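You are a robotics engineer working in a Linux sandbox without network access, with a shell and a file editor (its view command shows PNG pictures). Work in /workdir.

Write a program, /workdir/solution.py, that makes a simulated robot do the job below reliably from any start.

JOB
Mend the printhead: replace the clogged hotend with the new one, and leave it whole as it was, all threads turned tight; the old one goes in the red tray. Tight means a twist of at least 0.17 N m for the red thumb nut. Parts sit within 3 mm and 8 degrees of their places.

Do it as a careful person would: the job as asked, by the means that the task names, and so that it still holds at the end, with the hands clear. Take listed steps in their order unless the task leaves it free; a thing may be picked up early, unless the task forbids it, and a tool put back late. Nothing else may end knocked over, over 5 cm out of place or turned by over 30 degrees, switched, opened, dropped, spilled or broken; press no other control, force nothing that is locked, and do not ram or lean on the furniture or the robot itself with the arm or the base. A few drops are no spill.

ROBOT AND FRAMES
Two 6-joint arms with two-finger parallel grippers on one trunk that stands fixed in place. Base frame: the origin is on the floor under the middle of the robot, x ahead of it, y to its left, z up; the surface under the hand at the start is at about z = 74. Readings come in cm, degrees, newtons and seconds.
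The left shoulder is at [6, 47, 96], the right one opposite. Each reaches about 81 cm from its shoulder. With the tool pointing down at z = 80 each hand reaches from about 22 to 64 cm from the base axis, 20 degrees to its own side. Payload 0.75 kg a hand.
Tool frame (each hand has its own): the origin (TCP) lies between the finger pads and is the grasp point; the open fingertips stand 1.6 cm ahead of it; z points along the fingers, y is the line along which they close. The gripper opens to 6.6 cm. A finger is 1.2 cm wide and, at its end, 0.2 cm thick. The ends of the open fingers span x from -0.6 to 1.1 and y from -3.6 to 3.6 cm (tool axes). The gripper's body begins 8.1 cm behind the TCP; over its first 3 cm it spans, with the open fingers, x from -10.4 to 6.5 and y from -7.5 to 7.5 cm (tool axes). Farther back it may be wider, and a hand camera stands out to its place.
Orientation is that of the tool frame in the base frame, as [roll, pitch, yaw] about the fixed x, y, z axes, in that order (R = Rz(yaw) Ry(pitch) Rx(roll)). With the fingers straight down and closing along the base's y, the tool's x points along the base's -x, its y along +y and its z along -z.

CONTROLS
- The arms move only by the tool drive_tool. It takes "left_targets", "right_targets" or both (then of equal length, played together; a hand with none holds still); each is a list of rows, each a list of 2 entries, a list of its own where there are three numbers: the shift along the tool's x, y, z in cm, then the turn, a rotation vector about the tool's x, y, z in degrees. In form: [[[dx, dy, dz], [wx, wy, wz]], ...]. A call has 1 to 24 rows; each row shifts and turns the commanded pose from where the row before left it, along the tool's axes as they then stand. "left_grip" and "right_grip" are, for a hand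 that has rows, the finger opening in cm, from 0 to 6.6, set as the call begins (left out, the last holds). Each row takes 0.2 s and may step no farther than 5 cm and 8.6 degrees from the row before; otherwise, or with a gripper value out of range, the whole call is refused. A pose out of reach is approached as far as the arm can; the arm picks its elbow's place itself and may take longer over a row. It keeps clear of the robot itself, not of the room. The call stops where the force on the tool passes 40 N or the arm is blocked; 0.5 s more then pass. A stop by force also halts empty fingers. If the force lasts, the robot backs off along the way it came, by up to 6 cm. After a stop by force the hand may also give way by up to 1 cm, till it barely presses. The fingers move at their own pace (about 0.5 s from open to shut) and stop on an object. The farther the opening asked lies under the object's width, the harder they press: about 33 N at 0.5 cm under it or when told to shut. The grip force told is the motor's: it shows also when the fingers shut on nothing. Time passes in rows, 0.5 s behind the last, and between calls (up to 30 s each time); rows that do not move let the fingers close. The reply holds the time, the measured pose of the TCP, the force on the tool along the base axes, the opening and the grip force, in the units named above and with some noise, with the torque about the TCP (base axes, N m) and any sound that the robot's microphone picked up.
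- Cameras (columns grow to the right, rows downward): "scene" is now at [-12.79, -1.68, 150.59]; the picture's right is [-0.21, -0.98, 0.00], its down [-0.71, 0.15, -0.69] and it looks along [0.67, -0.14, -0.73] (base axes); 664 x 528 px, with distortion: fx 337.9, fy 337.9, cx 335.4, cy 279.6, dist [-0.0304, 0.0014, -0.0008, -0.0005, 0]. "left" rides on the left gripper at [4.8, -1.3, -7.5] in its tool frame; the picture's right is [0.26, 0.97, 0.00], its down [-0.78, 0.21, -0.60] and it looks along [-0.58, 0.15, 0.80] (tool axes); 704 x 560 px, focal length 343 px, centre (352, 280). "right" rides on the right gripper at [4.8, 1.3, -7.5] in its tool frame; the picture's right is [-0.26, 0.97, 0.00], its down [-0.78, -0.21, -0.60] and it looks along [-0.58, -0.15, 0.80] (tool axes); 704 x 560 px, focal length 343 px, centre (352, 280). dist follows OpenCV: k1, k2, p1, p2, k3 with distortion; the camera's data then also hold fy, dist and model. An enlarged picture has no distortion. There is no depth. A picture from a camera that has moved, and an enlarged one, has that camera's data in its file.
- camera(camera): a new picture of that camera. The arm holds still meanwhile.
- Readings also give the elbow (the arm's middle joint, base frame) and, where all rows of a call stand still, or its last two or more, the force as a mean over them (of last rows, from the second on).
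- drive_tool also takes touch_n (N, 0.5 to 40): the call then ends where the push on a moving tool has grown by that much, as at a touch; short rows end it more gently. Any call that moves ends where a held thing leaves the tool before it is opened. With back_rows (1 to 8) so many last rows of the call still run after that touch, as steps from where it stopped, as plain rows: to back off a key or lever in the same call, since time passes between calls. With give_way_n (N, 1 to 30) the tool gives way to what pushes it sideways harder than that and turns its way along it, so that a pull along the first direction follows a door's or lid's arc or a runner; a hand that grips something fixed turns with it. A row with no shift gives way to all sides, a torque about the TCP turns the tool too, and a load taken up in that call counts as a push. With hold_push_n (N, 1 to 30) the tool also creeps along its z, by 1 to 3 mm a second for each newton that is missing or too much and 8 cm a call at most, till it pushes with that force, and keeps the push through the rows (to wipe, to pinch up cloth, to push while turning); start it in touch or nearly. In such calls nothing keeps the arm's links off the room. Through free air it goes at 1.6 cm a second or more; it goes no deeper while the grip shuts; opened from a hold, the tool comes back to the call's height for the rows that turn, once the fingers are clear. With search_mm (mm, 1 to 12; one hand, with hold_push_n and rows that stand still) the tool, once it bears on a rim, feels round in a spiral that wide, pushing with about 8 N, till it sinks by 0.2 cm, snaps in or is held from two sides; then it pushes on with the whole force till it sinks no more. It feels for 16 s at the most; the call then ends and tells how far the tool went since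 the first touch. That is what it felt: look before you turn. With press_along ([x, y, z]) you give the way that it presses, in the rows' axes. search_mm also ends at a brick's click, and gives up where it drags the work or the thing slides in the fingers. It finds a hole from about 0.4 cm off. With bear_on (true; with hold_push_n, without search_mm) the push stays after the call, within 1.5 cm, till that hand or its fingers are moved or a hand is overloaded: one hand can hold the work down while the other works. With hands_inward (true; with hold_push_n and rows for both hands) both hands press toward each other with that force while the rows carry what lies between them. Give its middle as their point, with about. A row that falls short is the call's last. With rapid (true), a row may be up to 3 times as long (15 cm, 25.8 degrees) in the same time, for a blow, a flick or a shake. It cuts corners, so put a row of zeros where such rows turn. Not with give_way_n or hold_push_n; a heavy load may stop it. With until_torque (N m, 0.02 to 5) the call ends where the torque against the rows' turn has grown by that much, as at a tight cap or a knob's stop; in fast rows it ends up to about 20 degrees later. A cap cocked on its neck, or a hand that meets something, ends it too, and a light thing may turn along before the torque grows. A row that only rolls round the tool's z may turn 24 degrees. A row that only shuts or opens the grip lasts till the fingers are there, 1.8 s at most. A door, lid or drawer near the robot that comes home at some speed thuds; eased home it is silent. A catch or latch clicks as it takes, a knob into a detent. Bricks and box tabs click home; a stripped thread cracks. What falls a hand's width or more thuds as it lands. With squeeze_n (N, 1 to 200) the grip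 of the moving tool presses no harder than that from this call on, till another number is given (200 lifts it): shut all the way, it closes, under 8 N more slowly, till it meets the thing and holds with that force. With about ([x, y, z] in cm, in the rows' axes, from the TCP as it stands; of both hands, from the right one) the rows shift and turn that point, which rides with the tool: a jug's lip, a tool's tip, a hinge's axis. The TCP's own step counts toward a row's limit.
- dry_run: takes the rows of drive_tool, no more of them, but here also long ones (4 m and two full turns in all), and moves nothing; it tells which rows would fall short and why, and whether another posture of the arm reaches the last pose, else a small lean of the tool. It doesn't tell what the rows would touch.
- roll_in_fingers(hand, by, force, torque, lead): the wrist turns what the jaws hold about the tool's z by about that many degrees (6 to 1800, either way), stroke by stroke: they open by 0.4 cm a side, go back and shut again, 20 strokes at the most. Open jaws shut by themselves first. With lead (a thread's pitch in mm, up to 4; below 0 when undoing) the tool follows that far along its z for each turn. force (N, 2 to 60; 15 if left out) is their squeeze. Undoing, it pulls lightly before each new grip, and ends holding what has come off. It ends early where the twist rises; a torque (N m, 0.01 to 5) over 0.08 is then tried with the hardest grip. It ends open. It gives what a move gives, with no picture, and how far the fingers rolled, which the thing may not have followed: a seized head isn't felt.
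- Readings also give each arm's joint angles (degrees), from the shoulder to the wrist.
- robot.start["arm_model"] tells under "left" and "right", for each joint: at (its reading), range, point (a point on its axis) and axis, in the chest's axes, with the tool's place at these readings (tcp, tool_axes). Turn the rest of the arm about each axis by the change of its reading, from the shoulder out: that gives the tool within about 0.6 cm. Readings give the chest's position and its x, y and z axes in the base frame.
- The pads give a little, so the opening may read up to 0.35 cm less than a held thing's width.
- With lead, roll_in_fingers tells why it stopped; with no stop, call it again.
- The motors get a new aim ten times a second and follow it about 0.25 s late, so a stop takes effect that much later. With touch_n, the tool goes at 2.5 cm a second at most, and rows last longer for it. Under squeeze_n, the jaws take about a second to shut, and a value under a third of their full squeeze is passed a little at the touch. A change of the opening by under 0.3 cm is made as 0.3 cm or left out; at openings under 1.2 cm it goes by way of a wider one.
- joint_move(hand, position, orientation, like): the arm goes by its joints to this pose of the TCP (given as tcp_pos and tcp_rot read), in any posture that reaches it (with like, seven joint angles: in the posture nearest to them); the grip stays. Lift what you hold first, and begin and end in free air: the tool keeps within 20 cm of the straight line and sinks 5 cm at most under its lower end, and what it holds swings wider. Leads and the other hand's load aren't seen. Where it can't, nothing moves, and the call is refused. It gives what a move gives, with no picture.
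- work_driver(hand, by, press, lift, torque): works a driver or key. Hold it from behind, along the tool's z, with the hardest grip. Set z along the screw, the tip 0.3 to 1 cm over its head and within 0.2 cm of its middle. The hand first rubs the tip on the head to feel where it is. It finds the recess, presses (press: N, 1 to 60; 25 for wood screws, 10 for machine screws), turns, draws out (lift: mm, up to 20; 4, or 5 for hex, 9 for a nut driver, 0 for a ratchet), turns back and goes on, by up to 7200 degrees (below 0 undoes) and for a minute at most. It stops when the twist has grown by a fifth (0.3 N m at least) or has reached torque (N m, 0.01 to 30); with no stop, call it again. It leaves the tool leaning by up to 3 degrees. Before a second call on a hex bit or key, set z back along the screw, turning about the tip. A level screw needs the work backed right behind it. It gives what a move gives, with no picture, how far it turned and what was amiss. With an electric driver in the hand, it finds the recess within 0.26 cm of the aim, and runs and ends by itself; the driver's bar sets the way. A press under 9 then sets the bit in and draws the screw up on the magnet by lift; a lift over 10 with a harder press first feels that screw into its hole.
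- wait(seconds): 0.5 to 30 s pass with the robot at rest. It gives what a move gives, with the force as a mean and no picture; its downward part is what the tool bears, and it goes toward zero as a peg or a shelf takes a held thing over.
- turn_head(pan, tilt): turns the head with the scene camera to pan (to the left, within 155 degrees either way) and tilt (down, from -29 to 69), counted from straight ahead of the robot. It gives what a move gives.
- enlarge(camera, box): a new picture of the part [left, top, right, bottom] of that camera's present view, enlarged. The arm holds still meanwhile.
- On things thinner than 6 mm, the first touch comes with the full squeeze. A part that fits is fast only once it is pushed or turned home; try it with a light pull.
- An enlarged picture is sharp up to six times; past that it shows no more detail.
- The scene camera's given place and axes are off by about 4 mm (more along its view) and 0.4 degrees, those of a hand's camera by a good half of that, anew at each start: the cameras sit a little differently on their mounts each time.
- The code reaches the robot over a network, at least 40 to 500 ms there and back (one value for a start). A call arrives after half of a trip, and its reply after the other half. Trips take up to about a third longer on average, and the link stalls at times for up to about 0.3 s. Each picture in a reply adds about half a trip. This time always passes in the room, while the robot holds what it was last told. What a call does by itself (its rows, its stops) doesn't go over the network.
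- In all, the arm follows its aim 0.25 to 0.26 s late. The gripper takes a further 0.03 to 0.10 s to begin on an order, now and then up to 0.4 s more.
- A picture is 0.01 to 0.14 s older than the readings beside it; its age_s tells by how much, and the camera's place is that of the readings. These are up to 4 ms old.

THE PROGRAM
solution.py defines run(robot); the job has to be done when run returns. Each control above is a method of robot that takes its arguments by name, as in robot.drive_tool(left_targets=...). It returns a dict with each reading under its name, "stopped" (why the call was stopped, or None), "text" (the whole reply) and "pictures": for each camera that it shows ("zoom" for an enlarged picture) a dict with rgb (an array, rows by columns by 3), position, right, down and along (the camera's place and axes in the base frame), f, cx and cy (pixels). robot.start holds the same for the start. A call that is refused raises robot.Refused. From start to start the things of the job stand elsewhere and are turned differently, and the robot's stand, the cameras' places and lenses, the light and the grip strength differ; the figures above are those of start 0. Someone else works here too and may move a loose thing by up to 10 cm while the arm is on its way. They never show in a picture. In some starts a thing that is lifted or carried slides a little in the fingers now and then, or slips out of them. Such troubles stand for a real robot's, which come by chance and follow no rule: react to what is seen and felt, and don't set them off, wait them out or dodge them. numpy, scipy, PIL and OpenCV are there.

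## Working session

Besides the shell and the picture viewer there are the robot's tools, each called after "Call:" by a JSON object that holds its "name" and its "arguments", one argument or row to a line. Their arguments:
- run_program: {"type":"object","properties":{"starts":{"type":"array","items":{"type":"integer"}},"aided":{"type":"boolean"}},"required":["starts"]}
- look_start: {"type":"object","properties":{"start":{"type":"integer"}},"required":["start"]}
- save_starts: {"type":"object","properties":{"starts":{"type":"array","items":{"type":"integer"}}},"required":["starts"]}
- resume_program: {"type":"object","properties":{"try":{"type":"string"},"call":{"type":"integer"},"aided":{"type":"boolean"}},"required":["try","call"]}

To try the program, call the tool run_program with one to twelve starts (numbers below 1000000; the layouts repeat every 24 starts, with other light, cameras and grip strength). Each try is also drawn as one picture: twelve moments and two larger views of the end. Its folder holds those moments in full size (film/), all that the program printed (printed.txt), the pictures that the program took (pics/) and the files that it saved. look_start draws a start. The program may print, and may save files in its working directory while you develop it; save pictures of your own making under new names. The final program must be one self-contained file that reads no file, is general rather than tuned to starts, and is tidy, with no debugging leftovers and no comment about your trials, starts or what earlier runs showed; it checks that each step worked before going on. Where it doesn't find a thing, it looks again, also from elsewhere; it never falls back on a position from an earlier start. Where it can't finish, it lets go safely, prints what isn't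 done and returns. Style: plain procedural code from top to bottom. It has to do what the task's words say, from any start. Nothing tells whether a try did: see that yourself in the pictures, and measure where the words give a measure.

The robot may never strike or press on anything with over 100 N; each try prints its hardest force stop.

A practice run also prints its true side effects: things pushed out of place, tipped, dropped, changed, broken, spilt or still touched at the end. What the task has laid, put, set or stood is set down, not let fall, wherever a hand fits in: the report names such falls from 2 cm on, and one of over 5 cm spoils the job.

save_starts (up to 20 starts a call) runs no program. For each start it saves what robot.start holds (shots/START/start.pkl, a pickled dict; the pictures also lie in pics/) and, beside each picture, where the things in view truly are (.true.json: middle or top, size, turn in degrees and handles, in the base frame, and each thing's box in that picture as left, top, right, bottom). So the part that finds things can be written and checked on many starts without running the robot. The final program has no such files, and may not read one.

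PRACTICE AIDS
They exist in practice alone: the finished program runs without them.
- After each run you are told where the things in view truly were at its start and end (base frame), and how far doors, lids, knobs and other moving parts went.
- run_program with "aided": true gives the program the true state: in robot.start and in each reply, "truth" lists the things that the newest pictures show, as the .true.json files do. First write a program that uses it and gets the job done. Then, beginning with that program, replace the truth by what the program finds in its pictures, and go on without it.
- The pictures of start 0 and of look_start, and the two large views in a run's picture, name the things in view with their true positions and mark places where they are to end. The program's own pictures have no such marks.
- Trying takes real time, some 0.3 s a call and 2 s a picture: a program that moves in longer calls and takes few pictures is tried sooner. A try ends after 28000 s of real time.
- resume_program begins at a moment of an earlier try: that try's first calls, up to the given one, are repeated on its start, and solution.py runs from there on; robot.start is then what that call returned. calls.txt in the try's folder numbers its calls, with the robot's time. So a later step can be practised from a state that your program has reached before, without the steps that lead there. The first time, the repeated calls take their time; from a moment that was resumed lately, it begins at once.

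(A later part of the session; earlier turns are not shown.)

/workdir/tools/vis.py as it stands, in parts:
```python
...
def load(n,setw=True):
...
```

```bash
cd /workdir && cat src/g_carry.py
```

```text
# ---------------------------------------------------------------- choosing holds and places

GENTLE, HARDEST = 22, 200
GRIPPER_CORNERS = np.r_[gripper_points(3.2)[ConvexHull(gripper_points(3.2)).vertices],
                        corners_of((-10.4, 6.5), (-7.5, 7.5), [-12])]
TRUNK_FRONT, TRUNK_TOP = 20.0, 84.5


def strain(hand, poses, most_lean=58, slack=0):
    """How awkward each of some tool poses is; infinite where the arm cannot work so."""
    lean = 180 - tilt(poses)
    costs = np.where(lean < most_lean + 3 * slack, (lean / 12) ** 2, np.inf)
    able = np.flatnonzero(np.isfinite(costs))
    if len(able):
        poses = poses[able]
        x, z = (poses[:, k, :3] @ GRIPPER_CORNERS.T + poses[:, k, 3:] for k in (0, 2))
        lowest = z.min(1) - TABLE_Z
        _, shoulder, elbow, roll, pitch, spin = (joints_for(hand, poses) - offsets(hand)).T
        fine = ((lowest > -0.12 - 0.1 * slack) & ~((x < TRUNK_FRONT - 0.3 * slack) & (z < TRUNK_TOP)).any(1)
                & (shoulder < 66 + slack) & (elbow > 42 - 2 * slack) & (elbow < 150) & (abs(roll) < 100)
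                & (abs(pitch - 68) < 52 + slack) & (abs(spin) < 168 + 2 * slack))
        costs[able] += np.where(fine, (lowest < 0.1) + np.maximum(52 - elbow, 0) / 10 + (spin / 150) ** 2, np.inf)
        for T in world["blocked"]:
            alike = (poses[:, :3, :3] * T[:3, :3]).sum((1, 2)) > 2.9
            costs[able] += 4 * (alike & (np.linalg.norm(poses[:, :3, 3] - T[:3, 3], axis=1) < 8))
    return costs


def meets(points, *but, margin):
    return any(touches(KINDS[name]["model"], apply(inv(place_of(name)), points), margin) for name in standing(*but))


def hits(T, width, *but, margin=0.2):
    """Whether the gripper, opened for some width, would meet anything at pose T."""
    return meets(apply(T, gripper_points(width + 1)), *but, margin=margin)


def table_places(name, rests=(np.eye(4),)):
    """Poses at which a part can be laid on the table, near by or between the arms, and what speaks against each."""
    free, spots = room(name)[::10, ::10], GRID[::10, ::10, :2]
    need = max(KINDS[name]["size"] + 1.6, 4.3)
    reach = np.sort([np.linalg.norm(spots - shoulder[:2], axis=2) for shoulder in SHOULDER.values()], axis=0)
    to_rim = np.minimum(spots - [world["edge"], GRID[0, 0, 1]], GRID[-1, -1, :2] - spots).min(2)
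    costs = (np.linalg.norm(spots - place_of(name)[:2, 3], axis=2) / 10 + np.maximum(need + 1 - free, 0) * 1.5
             + np.maximum(12 - to_rim, 0) * 0.3 + np.maximum(reach[0] - 52, 0) * 0.25
             + np.maximum(KINDS[name]["size"] + 1.5 - world["to_speck"][::10, ::10], 0))
    usable = (free > need - 1) & (reach[0] < 61) & (reach[0] > 28)
    if not usable.any():
        raise GiveUp(f"there is no room for the {name}")
    best = np.union1d(np.argsort(costs[usable])[:70], np.argsort((costs + reach[1] / 2)[usable])[:20])
    lying = np.array([resting(name, turn(z=yaw) @ rest, 0, 0) for rest in rests for yaw in range(0, 360, 30)])
    return np.concatenate([shift(*spot) @ lying for spot in spots[usable][best]]), np.repeat(costs[usable][best], len(lying))


def tray_places(name):
    """Poses at which the old hotend lies well inside the tray."""
    poses = [resting(name, turn(z=yaw) @ turn(y=roll), x, y, 0.4)
             for x in (-2.5, 0, 2.5) for y in (-1.2, 0, 1.2) for yaw in range(0, 360, 15) for roll in (0, 90, 180, 270)]
    poses = np.array([T for T in poses if (np.abs(apply(T, points_of(HOTEND["model"]))[:, :2]) < [5.2, 3.7]).all()])
    return place_of("tray") @ poses, np.linalg.norm(poses[:, :2, 3], axis=1) / 5


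def home_places(name):
    """Poses at which a part is in its place on the printhead."""
    turns = ([turn(z=yaw) for yaw in range(0, 360, 30)] if name in NUTS
             else [turn()] if name == "cover" else [turn(), turn(y=180)])
    return head_pose() @ HOMES[name] @ np.array(turns), np.zeros(len(turns))


def best_hold(name, goals, costs, most_lean=58):
    """The hand and hold that suit a part both where it lies and at one of its goals, or None."""
    here, choices, options = place_of(name), KINDS[name]["holds"], []
    if KINDS[name] is HOTEND:
        choices = choices + hotend_holds(gap_between(level(here), here)[4])
    lowered = shift(z=TABLE_Z - body_of(name)[:, 2].min()) if things[name]["on"] == "table" else np.eye(4)
    for hand in SIDE:
        first = strain(hand, lowered @ here @ np.array([hold["pose"] for hold in choices]))
        for k in np.flatnonzero(np.isfinite(first)):
            total = first[k] + choices[k]["price"] + costs + strain(hand, goals @ choices[k]["pose"], most_lean)
            options += [(total[j], hand, k, j) for j in np.argsort(total)[:8] if total[j] < np.inf]
    for cost, hand, k, j in sorted(options):
        pose, width = choices[k]["pose"], choices[k]["width"]
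        if not hits(here @ pose, width, margin=0.12) and not hits(goals[j] @ pose, width, name, margin=0.12):
            log("hold", name, hand, width, cost, "lean", 180 - tilt(here @ pose), 180 - tilt(goals[j] @ pose), goals[j][:3, 3], "tilt", tilt(here), tilt(goals[j]))  # dbg
            return hand, choices[k]
    return None


def onward_costs(name, stops, goals, costs, most_lean):
    """What it costs to take a part from each of some stops to one of its goals."""
    best = np.full(len(stops), np.inf)
    goals, costs = goals[np.isfinite(costs)], costs[np.isfinite(costs)]
    for hand in SIDE:
        for hold in KINDS[name]["holds"]:
            last = (costs + strain(hand, goals @ hold["pose"], most_lean)).min(initial=np.inf)
            if last < np.inf:
                best = np.minimum(best, last + hold["price"] + strain(hand, stops @ hold["pose"]))
    return best


def plan(name, places, most_lean, visited):
    """The hand and hold for a part, and new spots to lay it down on the way if no hold suits both ends; or None."""
    goals, costs = places(name)
    choice = best_hold(name, goals, costs, most_lean)
    if choice:
        return *choice, None
    stops, prices = table_places(name, KINDS[name]["rests"])
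    prices += np.maximum(9 - room(name)[tuple(cells_of(stops[:, :3, 3]).T)], 0) * 0.6
    for spot in visited:
        prices[np.linalg.norm(stops[:, :2, 3] - spot, axis=1) < 3] += 15
    for hop in range(3):
        goals, costs = stops, prices + onward_costs(name, stops, goals, costs, 58 if hop else most_lean)
        choice = best_hold(name, goals, costs)
        if choice:
            return *choice, (goals, costs)
    return None


def best_goal(hand, name, goals, costs):
    """The goal that suits the way in which a hand holds a part; at the end of the arm's reach it leans a little."""
    way = goals[np.argmin(costs), :2, 3] - SHOULDER[hand][:2]
    for lean in (0, 3, 6):
        leaned = goals.copy()
        leaned[:, :3, :3] = turn(*np.array([way[1], -way[0]]) * lean / norm(way))[:3, :3] @ goals[:, :3, :3]
        tools = leaned @ inv(things[name]["pose"])
        total = costs + np.minimum(strain(hand, tools), strain(hand, tools, slack=3) + 3)
        total += np.abs(joints_for(hand, tools) - world[hand]["read"])[:, 5] / 150
        for j in np.argsort(total)[:min(np.isfinite(total).sum(), 100)]:
            if not hits(tools[j], world[hand]["width"], margin=-0.1):
                return leaned[j]
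    raise Mishap(f"the {name} cannot be put in place as it is held")


# ---------------------------------------------------------------- carrying

def with_printhead(name):
    return ("printhead", name) if things[name]["on"] == "printhead" and name != "printhead" else (name,)


def rise(hand, by, speed=1.0):
    move(hand, leaned_in(hand, shift(z=by) @ tool(hand)), speed=speed)


def check_grip(hand, name):
    if abs(world[hand]["gap"] - world[hand]["width"]) > 0.45:
        raise Mishap(f"the fingers missed the {name}")


def hover(hand, name, hold):
    """Look at a thing from behind a hold; tells whether it lies as was thought."""
    use(hand)
    planned = place_of(name)
    travel(hand, planned @ hold["pose"] @ shift(z=-6))
    see(hand, *with_printhead(name))
    step = gap_between(planned, place_of(name))
    return norm(step[:3]) < 1 and norm(step[3:]) < 7


def take_hold(hand, name, hold):
    """Bring the open fingers round a thing and close them."""
    world[hand]["width"] = hold["width"]
    move(hand, place_of(name) @ hold["pose"] @ shift(z=-3), grip=hold["width"] + 1)
    see(hand, *with_printhead(name))
    settle(hand, place_of(name) @ hold["pose"] @ shift(z=-2.2), within=0.2)
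    settle(hand, place_of(name) @ hold["pose"], within=0.08, tries=4, speed=0.7)
    ease_off(hand)
    grip(hand, 0, squeeze_n=HARDEST if KINDS[name] is HOTEND else GENTLE)
    check_grip(hand, name)


def pick_up(hand, name, hold):
    take_hold(hand, name, hold)
    note(name, place_of(name), hand)
    start = tool(hand)
    move(hand, shift(z=1.0) @ start, speed=0.5, free=False)
    move(hand, shift(z=3.2) @ start, speed=0.7)
    see(hand, name)


def release(hand):
    """Open the fingers and draw them back."""
    grip(hand, min(max(world[hand]["width"] + 1, world[hand]["gap"]), 6.6))
    move(hand, leaned_in(hand, tool(hand) @ shift(z=-3.5)), speed=1.0)


def let_go(hand, name, on):
    note(name, place_of(name), on)
    release(hand)


def set_down(hand, name, goals, costs):
    """Lay a held part on the table or in the tray."""
    goal = best_goal(hand, name, goals, costs)
    travel(hand, shift(z=3.2) @ goal @ inv(things[name]["pose"]))
    held = things[name]["pose"]
    seen = measure(look(hand, body_of(name), 0.9), name)
    if norm(gap_between(held, things[name]["pose"])[3:]) > 8:
        goal = best_goal(hand, name, goals, costs)
        travel(hand, shift(z=3.2) @ goal @ inv(things[name]["pose"]))
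    target = goal @ inv(things[name]["pose"])
    move(hand, shift(z=1.4) @ target, speed=1.0, free=seen)
    for height in (0.3, -0.05, -0.4):
        move(hand, shift(z=height) @ target, speed=0.45, free=False)
        if tool(hand)[2, 3] > target[2, 3] + height + 0.45:
            break
    log("set down at", (tool(hand) - target)[:3, 3])  # dbg
    if seen and tool(hand)[2, 3] > target[2, 3] + 1.2:
        cv2.circle(world["clutter"].view(np.uint8), cells_of(goal[:3, 3])[::-1].tolist(), int(5 / CELL), 1, -1)
        raise Mishap(f"something lies under the {name}")
    let_go(hand, name, "table")
    see(hand, name)


def neighbours(name):
    """The things on the table that stand close to a part, the nearest first."""
    gaps = {other: cdist(body_of(name)[:, :2], body_of(other)[:, :2]).min() for other in standing(name, *on_printhead())}
    return sorted((other for other in gaps if gaps[other] < 4), key=gaps.get)


def push_out(name):
    """Push a part that no hold fits a little way along with the shut fingers; tells whether there was a way to."""
    middle, body, options = place_of(name)[:3, 3], body_of(name), []
    starts = np.array([shift(*step) @ turn(x=lean) @ turn(z=spin) @ STRAIGHT_DOWN @ shift(-0.35, 0, -1.72)
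                       for step in corners_of((-0.7, -1.4), (0, -0.6, 0.6), (-0.4, 0.2)) for lean in (0, -20, 20) for spin in (0, 90, 180, 270)])
    for angle in range(0, 360, 15):
        way = turn(z=angle)[:3, 0]
        jams = sum(meets(body + way * far + [0, 0, 0.45], name, margin=-0.05) for far in (0.5, 1, 2, 3, 4))
        poses = shift(*middle + way * ((body - middle) @ way).min()) @ turn(z=angle) @ starts
        for hand in SIDE:
            costs = 5 * jams + 0.3 * strain(hand, poses) + np.linalg.norm(starts[:, :3, 3] - starts[0, :3, 3], axis=1)
            options += [(cost, hand, T, way) for cost, T in zip(costs, poses) if cost < 15]
    for _, hand, T, way in sorted(options, key=lambda option: option[0]):
        if not hits(T, -1) and not any(hits(shift(*way * far) @ T, -1, name) for far in range(1, 6)):
            log("push", hand, _, way, inv(head_pose())[:3, :3] @ way, 180 - tilt(T))  # dbg
            if hover(hand, name, {"pose": inv(place_of(name)) @ T}):
                move(hand, T @ shift(z=-3), grip=0, squeeze_n=GENTLE)
                settle(hand, T, within=0.15, tries=4, speed=0.7)
                move(hand, shift(*way * 5) @ T, speed=0.5, free=False)
                world["blocked"].append(T)
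                ease_off(hand)
                rise(hand, 4)
                lose(name)
            return True
    return False


def fetch(name, places, most_lean=58, may_clear=True):
    """Pick a part up with a hold that suits one of its places, moving aside what is in the way; returns the hand."""
    visited = []
    for _ in range(10):
        make_sure_of(name)
        for other in neighbours(name):
            make_sure_of(other)
        choice = plan(name, places, most_lean, visited)
        if not choice:
            loose = [other for other in neighbours(name) if may_clear and "holds" in KINDS[other]]
            if loose:
                set_down(fetch(loose[0], table_places, may_clear=False), loose[0], *table_places(loose[0]))
            elif not push_out(name):
                lose(name)
                raise Mishap(f"no hand can take the {name} to its place")
            continue
        hand, hold, stop = choice
        if hover(hand, name, hold):
            visited.append(place_of(name)[:2, 3])
            pick_up(hand, name, hold)
            if stop is None:
                return hand
            set_down(hand, name, *stop)
    raise Mishap(f"the {name} could not be taken the right way")


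def miss_of(name):
    """The step from a part's place on the printhead to where it is, without turns that make no difference."""
    step = min((gap_between(goal, place_of(name)) for goal in home_places(name)[0]), key=lambda step: norm(step[3:]))
    off = apply(inv(head_pose() @ HOMES[name]), place_of(name)[:3, 3])
    return np.r_[off, step[3:5], 0 if name in NUTS else step[5]]


def seated(name):
    miss = miss_of(name)
    return name in standing() and norm(miss[:3]) < 0.24 and norm(miss[3:]) < 6.5


def line_up(hand, name, target_for, height):
    """Hold a part at some height over its place, and correct by sight till it is right above it."""
    for _ in range(3):
        settle(hand, shift(z=height) @ target_for(), speed=1.0)
        see(hand, "printhead", name)
        if off_by(hand, shift(z=height) @ target_for()) < 0.1:
            break


def lower_onto(hand, target):
    """Go down to a pose in short steps that press only lightly where they are held up, and steer toward it meanwhile."""
    lead, held_up = np.zeros(2), 0
    while held_up < 6:
        height = tool(hand)[2, 3] - target[2, 3]
        feel = 0.12 * (held_up > 1) * (-1) ** held_up * head_pose()[:2, 1]
        move(hand, shift(*lead + feel, max(height - 0.5, -0.4)) @ target, speed=0.3, free=False)
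        if height < 0.25:
            break
        lead = np.clip(lead + 0.5 * ((target - tool(hand))[:2, 3] + feel), -0.3, 0.3)
        held_up += tool(hand)[2, 3] - target[2, 3] > height - 0.15


def mount(name):
    """Put the new hotend or the cover in its place."""
    make_sure_of("printhead")
    make_sure_of(name)
    if seated(name):
        return
    hand = fetch(name, home_places)

    def target():
        return best_goal(hand, name, *home_places(name)) @ inv(things[name]["pose"])

    travel(hand, shift(z=5.5) @ target())
    see(hand, "printhead", name)
    checkpoint("over " + name)  # dbg
    for _ in range(4):
        line_up(hand, name, target, 2.0 if name == "cover" else 1.6)
        lower_onto(hand, target())
        see(hand, "printhead", name)
        if norm(miss_of(name)[:3]) < 0.3:
            break
        move(hand, shift(z=2.0) @ tool(hand), speed=0.5, free=False)
    else:
        raise Mishap(f"the {name} does not go into its place")
    let_go(hand, name, "printhead")
    see(hand, "printhead", name)
    if not seated(name):
        raise Mishap(f"the {name} does not sit right")


def lay_aside(name):
    """Take a part off the printhead and stand it on the table."""
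    make_sure_of(name)
    if things[name]["on"] != "table":
        set_down(fetch(name, table_places), name, *table_places(name))


def in_tray(points):
    return (np.abs(apply(inv(place_of("tray")), points)) < [6.7, 5.2, 3.4]).all()


def scrap(name):
    """Lay the old hotend in the tray."""
    for thing in ("tray", name):
        if things[thing]["lost"]:
            find(thing)
    if in_tray(body_of(name)):
        return
    make_sure_of("tray")
    make_sure_of(name)
    if in_tray(place_of(name)[:3, 3]) and not best_hold(name, *tray_places(name)):
        print(f"The {name} lies in the tray but leans on its rim, where the fingers do not get round it.")
        return
    hand = fetch(name, tray_places)
    travel(hand, shift(z=7) @ best_goal(hand, name, *tray_places(name)) @ inv(things[name]["pose"]))
    see(hand, "tray", name)
    set_down(hand, name, *tray_places(name))
    if not in_tray(body_of(name)):
        raise Mishap(f"the {name} is not inside the tray")
```

```bash
cd /workdir && cat src/h_drag.py src/i_nuts.py src/j_job.py
```

```text
# ---------------------------------------------------------------- dragging the printhead

UPRIGHT_REACH = 57.3
FOOTPRINT = np.concatenate([corners_of(np.linspace(-6.5, 6.5, 14), (-5.8, 5.8), [0]),
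                            corners_of((-6.5, 6.5), np.linspace(-5.8, 5.8, 12), [0])])


def handles():
    """Holds by which the printhead can be dragged: the cover's body, its fan or, with the cover off, a stud's post."""
    if seated("cover"):
        return [dict(hold, pose=HOMES["cover"] @ hold["pose"]) for hold in COVER["holds"] if hold["width"] > 2]
    return [hold for x, y in STUDS for hold in holds((x, y, 3.8), 1.55, range(0, 360, 30), most_lean=32)]


def drag(goals, costs):
    """Slide the printhead to the best of some poses that it has a clear way to; tells whether there was one."""
    start, free = head_pose(), room("printhead", *on_printhead())

    def clearance(T):
        cells = cells_of(np.linspace(apply(start, FOOTPRINT), apply(T, FOOTPRINT), 12))
        return free[tuple(np.clip(cells, 0, np.array(free.shape) - 1).T)].min()

    costs = costs + 4 * np.maximum(min(clearance(start), 1.5) - np.array([clearance(T) for T in goals]), 0)
    options = []
    for hand in SIDE:
        for hold in handles():
            first = strain(hand, (start @ hold["pose"])[None], 35, slack=1)[0]
            if first < np.inf and not hits(start @ hold["pose"], hold["width"]):
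                total = costs + 0.2 * (first + strain(hand, goals @ hold["pose"], 35, slack=1))
                options.append((total.min(), hand, hold, goals[total.argmin()]))
    cost, hand, hold, goal = min(options, key=lambda option: option[0], default=[np.inf] * 4)
    if cost == np.inf:
        return False
    log("drag", hand, hold["width"], "lean", 180 - tilt(hold["pose"]), "by", (goal - start)[:3, 3], "clear", clearance(start), clearance(goal), cost)  # dbg
    if not hover(hand, "printhead", hold):
        return True
    take_hold(hand, "printhead", hold)
    start = head_pose()
    grasp = inv(start) @ tool(hand)
    lag = np.zeros(2)
    for _ in range(3):
        move(hand, shift(*lag) @ goal @ grasp, speed=0.5, free=False)
        short = (goal @ grasp - tool(hand))[:2, 3]
        lag = np.clip(lag + 0.8 * short, -2.5, 2.5)
        if norm(short) < 0.6:
            break
    reached = tool(hand) @ inv(grasp)
    world["guess"][12:] = *reached[:2, 3], heading(reached[:3, 0])
    world["dragged"] = world["dragged"] @ inv(start) @ head_pose()
    doubt_head()
    ease_off(hand)
    release(hand)
    see(hand, "printhead")
    return True


def beyond_reach(T):
    """How far the studs of a printhead at pose T lie beyond where a hand can work from straight above."""
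    studs = apply(T, [(x, y, 0) for x, y in STUDS])
    return max(norm((stud - SHOULDER[nearest_hand(stud)])[:2]) for stud in studs) - UPRIGHT_REACH


def bring_in_reach():
    make_sure_of("printhead")
    for _ in range(4):
        if beyond_reach(head_pose()) < 0:
            return
        steps = [step for step in corners_of(np.arange(-12, 3), np.arange(-12, 13), [0])
                 if beyond_reach(shift(*step) @ head_pose()) < -1]
        if not steps or not drag(np.array([shift(*step) @ head_pose() for step in steps]), np.linalg.norm(steps, axis=1) / 2):
            break
    if beyond_reach(head_pose()) > 1:
        raise GiveUp("the printhead cannot be brought within reach")


def put_back():
    """Undo the dragging, as far as a hand reaches."""
    make_sure_of("printhead")
    for _ in range(3):
        step = gap_between(world["dragged"], np.eye(4))
        if norm(step[:3]) > 1.5 or abs(step[5]) > 8:
            parts = np.linspace(1, 0.3, 15)
            drag(np.array([nudge(head_pose(), step * part) for part in parts]), (1 - parts) * norm(step[:3]) * 2)
    if norm(world["dragged"][:3, 3]) > 4:
        raise Mishap("the printhead does not go back to where it stood")


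# ---------------------------------------------------------------- the nuts

STROKE = 163
NUT_WIDTH = 2.25
NUT_HOLD = shift(z=1.82) @ STRAIGHT_DOWN
PER_STROKE = 2 * STROKE / 360 * THREAD_PITCH
TIGHT, TWIST_PER_DEGREE = 0.27, 0.011


def on_stud(hand, name, height, spin):
    """The tool's pose for a nut that stands at some height over its seat."""
    return with_spin(hand, head_pose() @ HOMES[name] @ shift(z=height) @ NUT_HOLD, spin)


def sits_on_stud(name):
    miss = miss_of(name)
    return norm(miss[:2]) < 0.3 and abs(miss[2]) < THREAD_LENGTH + 0.3 and norm(miss[3:]) < 8


def come_over_nut(name, way):
    """Bring a hand over a nut on its stud, wound up for a stroke that does it up (way 1) or undoes it (-1)."""
    hand = nearest_hand(place_of(name)[:3, 3])
    first = way * STROKE * SIDE[hand]
    use(hand)
    travel(hand, on_stud(hand, name, 4.5, world[hand]["read"][5]))
    spin_to(hand, first, grip=NUT_WIDTH + 1)
    see(hand, "printhead", name)
    if beyond_reach(head_pose()) > 1:
        raise Mishap("the printhead is out of reach")
    settle(hand, on_stud(hand, name, miss_of(name)[2] + 2, first), within=0.2)
    world[hand]["width"] = NUT_WIDTH
    return hand


def wind_up(hand, name, spin):
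    """Let go of a nut, roll the wrist back above it and bring the fingers round it anew; returns its height over its seat."""
    if abs(world[hand]["read"][5] - spin) > 5 or world[hand]["gap"] < NUT_WIDTH + 0.4:
        move(hand, shift(z=1.7) @ tool(hand), speed=1.0, wait=True, grip=NUT_WIDTH + 1)
        spin_to(hand, spin)
    see(hand, "printhead", name)
    if not sits_on_stud(name):
        raise Mishap(f"the {name} is not on its stud")
    settle(hand, on_stud(hand, name, miss_of(name)[2] + 1.6, spin), within=0.25, tries=4)
    settle(hand, on_stud(hand, name, miss_of(name)[2], spin), within=0.1, tries=4, speed=0.7)
    return miss_of(name)[2]


def clear_of_stud(hand, name):
    """Whether a picture shows a held nut above its thread; if it were still on, the printhead would hang from it."""
    pic = look(hand, body_of("printhead"), 0.9)
    T, share, _ = fit_thing(pic, "printhead", inv(eye(hand)) @ head_pose(), 1.0)
    height = (inv(world[hand]["mount"] @ T @ HOMES[name]) @ things[name]["pose"])[2, 3]
    log("clear of stud", height, share)  # dbg
    return share > 0.5 and height > THREAD_LENGTH + 0.25


def comes_off(hand, name):
    """Pull lightly at a gripped nut; if it stays, it is left to its thread."""
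    start = tool(hand)
    note(name, place_of(name), hand)
    for pull in (0.9, 1.5):
        move(hand, shift(z=pull) @ start, speed=0.4, free=False)
        risen = tool(hand)[2, 3] - start[2, 3]
        log("pull", risen)  # dbg
        if risen > 0.6 and clear_of_stud(hand, name):
            return True
        if risen < 0.12:
            break
    move(hand, shift(z=-0.1) @ start, speed=0.5, free=False)
    ease_off(hand)
    note(name, place_of(name), "printhead")
    return False


def unscrew(name):
    """Take a nut off its stud and stand it on the table."""
    bring_in_reach()
    make_sure_of(name)
    if not sits_on_stud(name):
        return lay_aside(name)
    hand = come_over_nut(name, -1)
    last, height = STROKE * SIDE[hand], 0.0
    for _ in range(12):
        height = max(height, wind_up(hand, name, -last) - 0.1) + PER_STROKE
        spin_to(hand, last, grip=0, squeeze_n=HARDEST)
        check_grip(hand, name)
        if height > THREAD_LENGTH - 0.03 and comes_off(hand, name):
            break
    else:
        raise Mishap(f"the {name} does not come off")
    rise(hand, 1.5, speed=0.7)
    checkpoint("off " + name)  # dbg
    set_down(hand, name, *table_places(name))


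def start_nut(name):
    """Set a nut on its stud and turn it till the thread has caught; returns the hand."""
    hand = fetch(name, home_places, most_lean=3)
    first = STROKE * SIDE[hand]

    def offset():
        return apply(things[name]["pose"], [0, 0, -1.15]) - apply(inv(NUT_HOLD), [0, 0, -1.15])

    def target():
        if norm(offset()[:2]) > 0.25 or abs(offset()[2]) > 0.5 or tilt(things[name]["pose"]) < 174:
            raise Mishap(f"the {name} has shifted in the fingers")
        return on_stud(hand, name, THREAD_LENGTH, first) @ shift(*-offset())

    travel(hand, on_stud(hand, name, 3.2, world[hand]["read"][5]))
    for _ in range(4):
        spin_to(hand, first)
        see(hand, "printhead", name)
        line_up(hand, name, target, 0.7)
        log("in hand", offset(), 180 - tilt(things[name]["pose"]))  # dbg
        checkpoint("over " + name)  # dbg
        move(hand, shift(z=-0.45) @ target(), speed=0.3, free=False)
        log("bears at", miss_of(name))  # dbg
        spin_to(hand, -first, until_torque=0.12)
        if not comes_off(hand, name):
            return hand
    raise Mishap(f"the {name} does not catch its thread")


def turn_till_tight(hand, last, idle):
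    """Turn a nut on in short steps up to the stroke's end, watching the twist; tells whether it came tight.

    idle gathers the twists felt so far, most of which show only the wrist's own friction.
    """
    twists, loaded = [TIGHT - 0.05], 0
    while abs(last - world[hand]["read"][5]) > 4:
        step = min(np.clip((TIGHT + 0.04 - twists[-1]) / TWIST_PER_DEGREE, 5, 23), abs(last - world[hand]["read"][5]))
        spin_to(hand, world[hand]["read"][5] + np.sign(last) * step)
        idle.append(world[hand]["twist"])
        twists.append(idle[-1] - np.clip(np.median(idle), 0, 0.1))
        loaded = loaded + 1 if twists[-1] > 0.13 else 0
        if twists[-1] > TIGHT or loaded > 3:
            log("twists", np.array(twists[-4:]))  # dbg
            return twists[-1] > TIGHT or np.mean(twists[-3:]) > 0.21
    return False


def screw_on(name):
    """Put a nut on its stud and turn it tight."""
    bring_in_reach()
    make_sure_of(name)
    if sits_on_stud(name):
        hand, height = come_over_nut(name, 1), miss_of(name)[2]
    else:
        hand, height = start_nut(name), THREAD_LENGTH - PER_STROKE
    first, idle = STROKE * SIDE[hand], [0.0]
    for _ in range(12):
        height += 0.3 * (wind_up(hand, name, first) - height)
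        log("height", height)  # dbg
        if height > PER_STROKE + 0.09:
            spin_to(hand, -first, grip=0, squeeze_n=HARDEST, until_torque=0.12)
            idle.append(world[hand]["twist"])
        else:
            grip(hand, 0, squeeze_n=HARDEST)
        check_grip(hand, name)
        if turn_till_tight(hand, -first, idle):
            break
        height -= PER_STROKE
    else:
        raise Mishap(f"the {name} does not come tight")
    release(hand)
    see(hand, "printhead", name)
    if min(height, miss_of(name)[2]) > 0.25:
        unscrew(name)
        raise Mishap(f"the {name} jammed before it was home")


# ---------------------------------------------------------------- the job

def get_ready(hand):
    park(hand)
    grip(hand, 6.6)
    calibrate_mount(hand)
    if things["printhead"]["lost"]:
        find("printhead")
    calibrate(hand)


def survey():
    """Match the head camera to the hands, and find the other things and the free room on the table."""
    pic = overview(5, 52)
    place = locate(pic, "printhead", None)
    if place is not None and norm((head_pose() - place)[:2, 3]) < 6:
        error = shift(*(head_pose() - place)[:2, 3])
        log("head camera", error[:2, 3])  # dbg
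        pic["pose"], world["head_camera_error"] = error @ pic["pose"], error @ world["head_camera_error"]
    for name in [name for name in ("printhead", "tray", "new hotend") if things[name]["lost"] and not search(pic, name)]:
        find(name)
    map_table(pic)


def check_tray():
    """Look once more whether the old hotend lies in the tray."""
    lose("tray")
    lose("old hotend")
    scrap("old hotend")


def free_hands():
    """Put down what is held, or leave it where it sits on the printhead, and draw the hands up."""
    for hand in SIDE:
        name = held_by(hand)
        if name and (sits_on_stud(name) if name in NUTS else norm(miss_of(name)[:3]) < 0.4):
            let_go(hand, name, "printhead")
        elif name:
            move(hand, leaned_in(hand, shift(z=2) @ tool(hand)), speed=0.7, free=False)
            goals, costs = table_places(name, KINDS[name]["rests"])
            anyhow, prices = table_places(name, [STRAIGHT_DOWN @ moved_to(things[name]["pose"], 0)])
            set_down(hand, name, np.r_[goals, anyhow], np.r_[costs, prices + 8])
        elif tool(hand)[2, 3] < TABLE_Z + 12:
            ease_off(hand)
            release(hand)


def persist(step, *arguments):
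    """Do a step, and after a mishap begin it anew from how things then stand."""
    for attempt in range(8):
        try:
            if attempt:
                free_hands()
                take_stock()
            return step(*arguments)
        except Mishap as mishap:
            print(f"Trying again: {mishap}.")
            log("MISHAP", mishap, traceback.format_exc())  # dbg
    raise GiveUp("it went wrong too often")


STEPS = [("get the right hand ready", get_ready, "right"), ("get the left hand ready", get_ready, "left"),
         ("find the things", survey),
         ("take off the first nut", unscrew, NUTS[0]), ("take off the second nut", unscrew, NUTS[1]),
         ("take off the cover", lay_aside, "cover"), ("put the old hotend in the tray", scrap, "old hotend"),
         ("fit the new hotend", mount, "new hotend"), ("fit the cover", mount, "cover"),
         ("tighten the first nut", screw_on, NUTS[0]), ("tighten the second nut", screw_on, NUTS[1]),
         ("put the printhead back", put_back), ("check the tray", check_tray)]


def run(robot):
    robot, done = debug_begin(robot)  # dbg
    if not done:  # dbg
        begin(robot)
    try:
        for _, step, *arguments in STEPS[done:]:
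            persist(step, *arguments)
            done += 1
            checkpoint("step%d" % done, done)  # dbg
        print("The printhead is mended.")
    except (GiveUp, robot.Refused) as trouble:
        log("GIVEUP", traceback.format_exc())  # dbg
        print(f"Stopped: {trouble}. Not done: {', '.join(step[0] for step in STEPS[done:])}.")
    try:
        persist(free_hands)
        for hand in SIDE:
            persist(park, hand)
    except (GiveUp, robot.Refused) as trouble:
        print(f"The hands could not be drawn clear: {trouble}.")
```

```bash
cd /workdir && cat src/z_debug.py; cat tools/drop.sh exp/drop.tpl; cat tools/sum.sh tools/lg.sh tools/ed.py; cat /tmp/t8.py; cat tools/vis.py; nproc
```

```text
import pickle, base64, zlib, time, traceback
np.set_printoptions(precision=2, suppress=True, linewidth=220)
COUNT = [0]
LOG = []
def log(*a):
    if not LOG: LOG.append(open("log.txt", "a"))
    r = world.get("robot")
    print("%4d %6.1f" % (getattr(r, "n", 0), getattr(r, "last", {}).get("time_s", 0)), *[("%.2f" % v if isinstance(v, (float, np.floating)) else v) for v in a], file=LOG[0], flush=True)
def plain_world():
    w = {k: v for k, v in world.items() if k != "robot"}
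    for h in SIDE:
        w[h] = dict(w[h], lens={k: (v.shape if k == "rgb" else v) for k, v in w[h]["lens"].items() if k in ("rgb", "f", "cx", "cy")})
    return w
def set_world(w, t):
    world.update(w); things.clear(); things.update(t)
    for h in SIDE:
        if isinstance(world[h]["lens"]["rgb"], tuple): world[h]["lens"]["rgb"] = np.zeros(world[h]["lens"]["rgb"], np.uint8)
def debug_picture(pic):
    COUNT[0] += 1
    keep = {k: v for k, v in pic.items() if k not in ("smooth", "paint", "pose", "dist", "rgb")}
    keep["png"] = cv2.imencode(".jpg", pic["rgb"], [cv2.IMWRITE_JPEG_QUALITY, 97, cv2.IMWRITE_JPEG_SAMPLING_FACTOR, cv2.IMWRITE_JPEG_SAMPLING_FACTOR_444])[1]
    w = plain_world(); w.pop("clutter", None)
    pickle.dump({"pic": keep, "world": w, "things": things, "truth": world["robot"].last.get("truth")}, open("p%03d.pkl" % COUNT[0], "wb"))
    log("[p%03d]" % COUNT[0])
def debug_reply(hand, r, n, options):
    extra = ' | '.join(l for l in r['text'].split('\n') if l and not l.startswith(('left_', 'right_', 'chest', 'head pan', 'time_s', 'left joints', 'right joints')))
    log(" ", hand[0], n, options or "", "pos", tool(hand)[:3, 3], "spin %.0f" % world[hand]["read"][5], "F", r[hand + "_contact_force"], "Tz", r[hand + "_torque"][2], "gap", r[hand + "_finger_gap"], "%.0fN" % r[hand + "_grip_force"], r["stopped"] or "", extra[:300])
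def debug_move(hand, target, way, miss, distance, free):
    a = world[hand]
    log("     off", gap_between(target, tool(hand)), "" if free else "pressing", "play", a["play"], "sag", a["sag"])
    pickle.dump((hand, way, miss, distance, free, a["play"].copy(), a["sag"].copy(), a["read"].copy()), open("moves.pkl", "ab"))
def debug_measure(pic, name, expected, T, share):
    P = seen_from(pic) @ T
    log("   measure", name, things[name]["on"], share, "innov", gap_between(expected, T), ("home", gap_between(head_pose() @ HOMES[name], P).round(2).tolist()) if name in HOMES and norm(gap_between(head_pose() @ HOMES[name], P)[:3]) < 6 else P[:3, 3])
class Counted:
    def __init__(self, robot, n=0):
        self.robot, self.n, self.start, self.Refused, self.last = robot, n, robot.start, robot.Refused, robot.start
    def __getattr__(self, name):
        def call(**k):
            self.n += 1
            r = getattr(self.robot, name)(**k)
            self.last = dict(self.last, **r)
            return r
        return call
DONE = [0]
def checkpoint(name, done=None):
    if done: DONE[0] = done
    pickle.dump((world["robot"].n, COUNT[0], dict(plain_world(), done=DONE[0]), things), open("ck_%s.pkl" % name.replace(" ", "_"), "wb"))
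    log("== checkpoint", name, "cpu %.0f" % time.process_time(), STEPS[done - 1][0] if done else "")
def debug_begin(robot):
    if "SAVED" not in globals(): return Counted(robot), 0
    restore(robot); DONE[0] = world["done"]
    return world["robot"], DONE[0]
def restore(robot):
    n, COUNT[0], w, t = pickle.loads(zlib.decompress(base64.b64decode(SAVED)))
    set_world(dict(w, robot=Counted(robot, n)), t)

#!/bin/bash
# drop.sh SEED NAME COUNT RUN CK
cd /workdir; (echo "SEED, NAME, COUNTS = $1, '$2', $3"; cat exp/drop.tpl) > exp/drop.py; tools/build.sh exp/drop.py $4 $5
def run(robot):
    robot, done = debug_begin(robot)
    rng = np.random.default_rng(SEED)
    name = NAME
    if things[name]["lost"]: free_hands()
    def take():
        make_sure_of("printhead")
        return fetch(name, home_places, 3 if name in NUTS else 58)
    for i in range(COUNTS):
        t0 = robot.last["time_s"]
        try:
            hand = persist(take)
        except GiveUp as e:
            print("gave up", e); checkpoint("stuck"); return
        print("taken", i, "in %.0f s" % (robot.last["time_s"] - t0))
        goal = best_goal(hand, name, *home_places(name))
        off = rng.uniform(-1, 1, 3) * [2.5, 2.5, 1] + [0, 0, 4.8 if name not in NUTS else 3.5]
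        if name in NUTS: off[:2] += 0.4 * (head_pose() - goal)[:2, 3]
        travel(hand, shift(*off) @ goal @ inv(things[name]["pose"]))
        lose(name)
        grip(hand, 6.6)
        log("DROP", i, off)
        checkpoint("drop%d" % i)
        free_hands(); take_stock()
#!/bin/bash
# only the unusual: sum.sh RUNGLOB...
for d in $(cd /workdir/runs; ls -d $@); do echo "== $d: $(grep -E '== checkpoint step' /workdir/runs/$d/log.txt | awk '{printf "%s ",$1}')"
grep -h -E "^ *[0-9]+ +[0-9.]+ (MISHAP|GIVEUP|twists)" /workdir/runs/$d/log.txt | sed -e 's/  */ /g' -e 's/Traceback.*//' | cut -c1-120; done
#!/bin/bash
# lg.sh RUN FROM TO
awk -v a=$2 -v b=$3 '$1>=a && $1<=b' /workdir/runs/$1/log.txt | grep -E "^ *[0-9]+ +[0-9.]+ " | grep -v -E "^ +[0-9]+ +[0-9.]+ +(off|guess)" | sed -e 's/  */ /g' | cut -c1-${4:-170}
def sub(f,a,b,cnt=1):
    f='/workdir/src/'+f; s=open(f).read(); assert a in s,(f,a); open(f,'w').write(s.replace(a,b,cnt))
def between(f,a,b,new):
    f='/workdir/src/'+f; s=open(f).read(); i=s.index(a); j=s.index(b,i); open(f,'w').write(s[:i]+new+s[j:])
exec(open('/workdir/tools/vis.py').read())
import re
log=lambda *a:None
def debug_measure(*a): pass
rows=[]; ims={'old hotend':[],'new hotend':[]}
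for run in sorted(glob.glob('/workdir/runs/02[3-8]_*')):
    p=None; seen=set()
    for l in open(run+'/log.txt'):
        m=re.search(r'\[(p\d+)\]',l)
        if m: p=m.group(1)
        m=re.search(r'measure (... hotend) (\w+) ([\d.]+) innov',l)
        if m and float(m.group(3))>0.6 and (m.group(1),m.group(2)) not in seen:
            name=m.group(1); seen.add((name,m.group(2)))
            d,pic=load(run+'/'+p+'.pkl')
            if things[name]['lost'] or things[name]['rough']: search(pic,name,place_of(name)[:2,3])
            if things[name]['on']=='printhead': measure(pic,'printhead')
            if not measure(pic,name): continue
            T=inv(seen_from(pic))@place_of(name)
            size=np.array(pic['rgb'].shape[1::-1]); px=pixel_grid((0,0),size-1,size//4)
            _,paint,owner=cast([(HOTEND['model'],T)]+all_but(pic,name),rays(pic,px.reshape(-1,2)))
            k=(paint==PAINTS.index('plain'))&(owner==0); c=sample(pic['smooth'],px).reshape(-1,3)**2
            if k.sum()<20: continue
            b=c[k]; blue=c[(paint==PAINTS.index('blue'))&(owner==0)]
            rows.append((name,m.group(2),run[14:]+'/'+p,k.sum(),*np.median(b,0),np.percentile(b[:,2],80),np.percentile(c.min(1),90),np.median(b[:,2]/(b[:,1]+0.01)),np.median(blue[:,2])))
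pickle.dump(rows,open('/tmp/rows.pkl','wb'))
for name in ims:
    for on in ('table','printhead','left','right'):
        R=np.array([r[4:] for r in rows if r[0]==name and r[1]==on])
        if len(R): print(name,on,len(R)); print('  blue',np.percentile(R[:,2],[0,10,50,90,100]),'b/g',np.percentile(R[:,5],[0,10,50,90,100]),'blue/ref',np.percentile(R[:,2]/R[:,4],[0,10,50,90,100]))
import sys,pickle,numpy as np,cv2,glob
for f in sorted(glob.glob('/workdir/src/[a-z]_*.py')): exec(compile(open(f).read(),f,'exec'))
def log(*a): print(*[("%.2f" % v if isinstance(v, (float, np.floating)) else v) for v in a])
def load(n,setw=True):
    d=pickle.load(open(n if n.endswith('.pkl') else glob.glob('/workdir/runs/'+n+'.pkl')[0],'rb'))
    p=dict(d['pic'])
    if 'png' in p: p['rgb']=cv2.imdecode(p.pop('png'),1)
    if 'hand' not in p: p['hand']=d['hand'] if d['hand'] in SIDE else None
    if setw:
        w=d['world']
        for h in SIDE: w[h].setdefault('lens',dict(rgb=(560,704,3),f=342.9,cx=352,cy=280))
        set_world(w,d.get('things',{}))
    return d,prepare(p)
def draw(pic,items,out=None,sc=1,gamma=0.8,creases=False):
    im=((pic['rgb'][:,:,::-1]/255.)**gamma*255).astype(np.uint8).copy()
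    if sc!=1: im=cv2.resize(im,None,fx=sc,fy=sc,interpolation=cv2.INTER_CUBIC)
    for model,T,others in items:
        P,n,i,o=outline(pic,model,T,others,4,creases or model is HOTEND['model'])
        if not len(P): continue
        u=project(pic,apply(T,P)); off,cl=find_edges(pic,u,n,i,o,4)
        for a,b,c in zip(u,off,cl):
            cv2.circle(im,tuple(np.round((a+0.5)*sc*16-8).astype(int)),14,(0,255,0) if abs(b)<1.5 and c>0.12 else (255,255,0) if c>0.12 else (255,0,255),-1,cv2.LINE_AA,4)
    if out: cv2.imwrite(out,im)
    return im
def draw_things(pic,names=None,**k):
    names=names or [n for n in things if not things[n]['lost']]
    it=[]
    for n in names:
        T=inv(seen_from(pic))@place_of(n); o=all_but(pic,n)
        if n=='printhead': o=o+[(KINDS[m]['model'],T@things[m]['pose']) for m in on_printhead()]
        it.append((KINDS[n]['model'],T,o))
    return draw(pic,it,**k)
def wire(pic,model,T,im=None,col=(0,255,0)):
    if im is None: im=((pic['rgb'][:,:,::-1]/255.)**0.7*255).astype(np.uint8).copy()
    eye=np.r_[inv(T)[:3,3],1]
    for p in model:
        e=p['edges']; fr=np.c_[e[:,6:10]@eye>0,e[:,10:14]@eye>0]; e=e[fr.any(1) if len(e)<=18 else fr[:,0]!=fr[:,1]]
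        for x in e:
            X=apply(T,x[:6].reshape(2,3))
            if (X[:,2]>0.5).all():
                u=project(pic,X); cv2.line(im,tuple((u[0]*16).astype(int)),tuple((u[1]*16).astype(int)),col,1,cv2.LINE_AA,4)
    return im
def grid(ims,cols,out='/workdir/view/a.png',sc=1):
    h=max(i.shape[0] for i in ims);w=max(i.shape[1] for i in ims)
    W=np.zeros((h*((len(ims)+cols-1)//cols),w*cols,3),np.uint8)
    for k,i in enumerate(ims): W[h*(k//cols):h*(k//cols)+i.shape[0],w*(k%cols):w*(k%cols)+i.shape[1]]=i
    if sc!=1: W=cv2.resize(W,None,fx=sc,fy=sc,interpolation=cv2.INTER_AREA)
    cv2.imwrite(out,W)
def truth_of(s):
    import json
    t=json.load(open('/workdir/shots/%d/pics/000_scene.true.json'%(s%24)))
    return t['things'] if isinstance(t,dict) else t
def fresh():
    things.clear()
    for name in KINDS: things[name]={"on":"printhead","pose":HOMES.get(name,np.eye(4)),"lost":False}
    for name in ("tray","new hotend"): things[name]["on"]="table"
    for name in ("printhead","tray","new hotend"): things[name].update(pose=np.eye(4),lost=True)
def load_ck(run,name):
    n,c,w,t=pickle.load(open(glob.glob('/workdir/runs/%s*/ck_%s.pkl'%(run,name))[0],'rb')); set_world(w,t)
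2
```

```bash
cd /workdir && python3 -c "
import pickle,numpy as np,cv2
rows=pickle.load(open('/tmp/rows.pkl','rb'))
im=np.full((500,700,3),255,np.uint8)
for r in rows:
    x,y=r[9],r[6]
    cv2.circle(im,(int(x*600),int(480-y*600)),3,(0,0,255) if r[0]=='old hotend' else (255,0,0),-1 if r[1]=='table' else 1)
for v in np.arange(0.1,1.15,0.1):
    cv2.putText(im,'%.1f'%v,(int(v*600)-10,495),0,0.4,(0,0,0)); cv2.putText(im,'%.1f'%v,(0,int(480-v*600)),0,0.4,(0,0,0))
cv2.imwrite('view/a.png',im); print(len(rows))
"
```

```text
171
```

View /workdir/view/a.png

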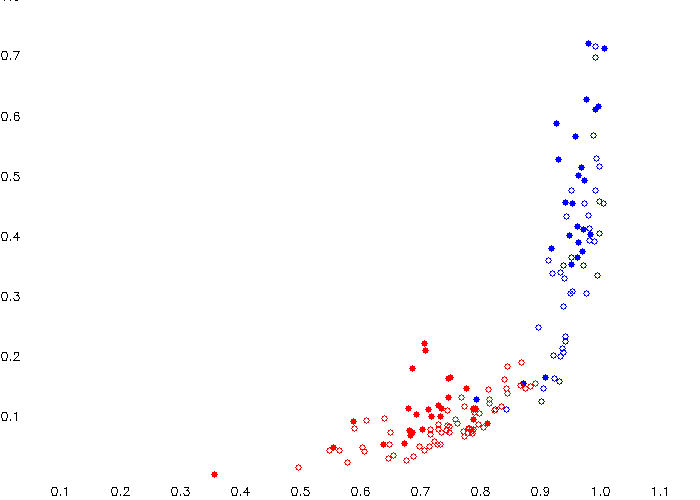

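```bash
cd /workdir && grep -n -E "body|MISHAP|DROP|push " runs/031_start32/log.txt | sed -e 's/  */ /g' | cut -c1-420 | head -50
```

```text
59: 215 373.2 DROP 0 [0.06 2.25 4.09]
383: 250 437.4 DROP 1 [ 2.24 -0.94 4.65]
578: 280 483.4 DROP 2 [ 1.64 -0.45 4.9 ]
692: 292 503.2 r 13 {'right_grip': 6.6} pos [ 21.6 -15.59 84.41] spin 3 F [-3.2, -5.5, 0.6] Tz -0.07 gap 6.59 0N right hand out of reach, approached as far as the arm can: row 13 (row 13: the arm would meet the robot's body; short by 2.8 cm and 6.0 degrees)
693: 292 503.2 MISHAP the right arm was stopped: out of reach Traceback (most recent call last):
828: 301 519.7 r 13 {'right_grip': 6.6} pos [ 21.3 -13.72 84.71] spin 0 F [-2.3, -5.8, 0.4] Tz -0.02 gap 6.59 0N right hand out of reach, approached as far as the arm can: row 13 (row 13: the arm would meet the robot's body; short by 0.5 cm and 1.0 degrees)
829: 301 519.7 MISHAP the right arm was stopped: out of reach Traceback (most recent call last):
991: 312 540.9 r 12 {'right_grip': 6.6} pos [ 20.74 -12.52 84.88] spin -2 F [-2.4, -4.0, 7.6] Tz 0.13 gap 6.59 0N right hand out of reach, approached as far as the arm can: row 2 (row 2: the arm would meet the robot's body; short by 0.5 cm and 5.0 degrees)
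992: 312 540.9 MISHAP the right arm was stopped: out of reach Traceback (most recent call last):
1214: 367 623.1 DROP 3 [-2.36 1.27 4.88]
1328: 379 643.6 r 15 {'right_grip': 6.6} pos [21.45 -6.73 84.24] spin -2 F [-2.9, -7.3, 0.3] Tz -0.06 gap 6.59 0N right hand out of reach, approached as far as the arm can: row 15 (row 15: the arm would meet the robot's body; short by 0.4 cm and 1.0 degrees)
1329: 379 643.6 MISHAP the right arm was stopped: out of reach Traceback (most recent call last):
1574: 433 728.1 DROP 4 [-0.85 1.44 4.41]
1774: 446 748.4 push right 0.44 [ 0.5 -0.87 0. ] [0.99 0.11 0. ] 0.00
1785: 451 785.7 MISHAP the right hand met something Traceback (most recent call last):
1892: 459 796.0 push left 0.85 [ 0.5 -0.87 0. ] [0.99 0.11 0. ] 0.00
1898: 461 827.7 push left 1.33 [ 0.26 -0.97 0. ] [ 0.99 -0.15 0. ] 0.00
2026: 475 881.2 push right 0.74 [-0.26 0.97 0. ] [-0.99 0.15 0. ] 0.00
2156: 490 937.7 push right 0.75 [-0.5 0.87 0. ] [-1. -0.1 0. ] 0.00
2385: 556 1078.7 DROP 5 [-0.23 -1.83 4.61]
2591: 592 1135.7 DROP 6 [-1.48 -1.19 5.3 ]
2761: 621 1179.4 DROP 7 [-1.1 -0.07 5.76]
3045: 636 1206.2 push left 0.65 [-0.5 -0.87 0. ] [ 0.58 -0.81 0. ] 0.00
3179: 653 1268.2 push left 0.60 [ 0.5 -0.87 0. ] [1. 0.09 0. ] 0.00
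3395: 671 1335.8 push right 1.52 [-0.5 0.87 0. ] [-1. -0.09 0. ] 0.00
3614: 691 1412.0 push left 1.33 [ 0.26 -0.97 0. ] [ 0.98 -0.18 0. ] 20.00
3744: 706 1466.5 push right 0.69 [-0.71 0.71 0. ] [-0.94 -0.33 0. ] 0.00
3851: 741 1555.4 DROP 8 [2.31 1.12 4.88]
```

```bash
cd /workdir && cat tools/mock.py; grep -l "robot's body" runs/*/log.txt
```

```text
# kinematic dry run of the planner on the layouts (no vision, no physics)
exec(open('/workdir/tools/vis.py').read())
import time,os
V=os.environ.get('V')
_log=log
def log(*a):
    if a[0] in ('drag','short','refused') or (V and a[0]=='hold') or V=='2': _log('   ',*a)
    if a[0]=='hold': HOLDS.append('%s:%s%.0f/%.0f'%(a[1][:3],a[2][0],a[6],a[7]))
def debug_reply(*a): pass
def debug_move(*a): pass
def checkpoint(*a): pass
def debug_begin(r): return r,0
HOLDS=[]
class R:
    class Refused(Exception): pass
    def __init__(s):
        s.T={h:shift(30,15*SIDE[h],104)@STRAIGHT_DOWN for h in SIDE}; s.gap={h:6.6 for h in SIDE}; s.t=0; s.n=0
        s.start=dict(s.reply(),pictures={h:{} for h in SIDE})
    def reply(s):
        r={'stopped':None,'text':''}
        for h in SIDE:
            r[h+'_tcp_pos']=s.T[h][:3,3]; r[h+'_tcp_rot']=Rotation.from_matrix(s.T[h][:3,:3]).as_euler('xyz',degrees=True)
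            r[h+'_joint angles']=np.insert(joints_for(h,s.T[h]),2,0); r[h+'_finger_gap']=s.gap[h]; r[h+'_torque']=[0,0,0]
        return r
    def drive_tool(s,**k):
        s.n+=1
        for h in SIDE:
            if h+'_targets' in k:
                rows=k[h+'_targets']; s.t+=0.7+0.2*len(rows)
                for a,w in rows:
                    if norm(a)>5 or (norm(w)>8.6 and (norm(w)>24 or norm(w[:2])>1e-3 or norm(a)>1e-3)): log('refused',a,w); raise s.Refused('row')
                    s.T[h]=nudge(s.T[h],np.r_[a,w]); q=joints_for(h,s.T[h])
                    if norm(gap_between(forward(h,q),s.T[h])[:3])>0.05 or q[1]>70 or abs(q[3])>175 or not -105<q[4]<126 or abs(q[5])>175: log('short',h,q,s.T[h][:3,3])
                if h+'_grip' in k: s.gap[h]=k[h+'_grip'] or world[h]['width']
        return s.reply()
def check_grip(*a): pass
def see(hand,*names):
    for n in names:
        things[n]['rough']=False
        if n in HOMES and norm(miss_of(n)[:2])<0.3 and -1<miss_of(n)[2]<0: note(n,shift(z=-miss_of(n)[2])@place_of(n),things[n]['on'])
        if n in HOMES and things[n]['on']=='table' and body_of(n)[:,2].min()<74.1: note(n,shift(z=0.45)@place_of(n),'table')
def look(*a): return None
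def measure(*a): return True
def calibrate_mount(h): return True
def comes_off(hand,name):
    note(name,place_of(name),hand if DIR[0] else 'printhead'); return DIR[0]
def turn_till_tight(*a): return True
DIR=[True]
_start=start_nut
def start_nut(name):
    DIR[0]=False; h=_start(name); note(name,head_pose()@HOMES[name],'printhead'); return h
def survey():
    for h in SIDE: park(h)
    tr={t['name']:t for t in truth_of(S) if 'centre' in t}
    world['guess'][12:]=*tr['printhead']['centre'][:2],tr['printhead']['yaw']; things['printhead']['lost']=False
    note('tray',shift(*tr['red tray']['centre'][:2],74)@turn(z=tr['red tray']['yaw']),'table')
    note('new hotend',shift(*tr['new hotend']['centre'])@turn(z=tr['new hotend']['yaw']),'table')
    f=glob.glob('/workdir/runs/013_start%d/p002.pkl'%S)
    if f: map_table(load(f[0],False)[1])
    else:
        c=np.zeros(GRID.shape[:2],np.uint8); b=tr['spares board']
        cv2.fillConvexPoly(c,cv2.convexHull(cells_of(apply(shift(*b['centre'])@turn(z=b['yaw']),corners_of((-b['size'][0]/2,b['size'][0]/2),(-b['size'][1]/2,b['size'][1]/2),[0])))[:,::-1].copy()),1)
        c[GRID[...,0]<head_pose()[0,3]-18]=1; c[GRID[...,0]<24]=1
        world['clutter']=c>0; world['to_speck']=np.full(c.shape,9.); world['edge']=max(24,head_pose()[0,3]-18)
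STEPS[:3]=[("survey",survey)]; STEPS.pop()
PLAY=PLAY*0
def learn_from_miss(*a): pass
for S in [int(a) for a in sys.argv[1:]] or range(24):
    t0=time.time(); DIR[0]=True; r=R(); print('layout',S,end=' '); run(r); print('   sim %.0f s, %d calls, cpu %.1f'%(r.t,r.n,time.time()-t0), 'left over',world['dragged'][:2,3],*HOLDS); HOLDS.clear()
runs/019_start3/log.txt
runs/025_start44/log.txt
runs/026_start44/log.txt
runs/031_start32/log.txt
```

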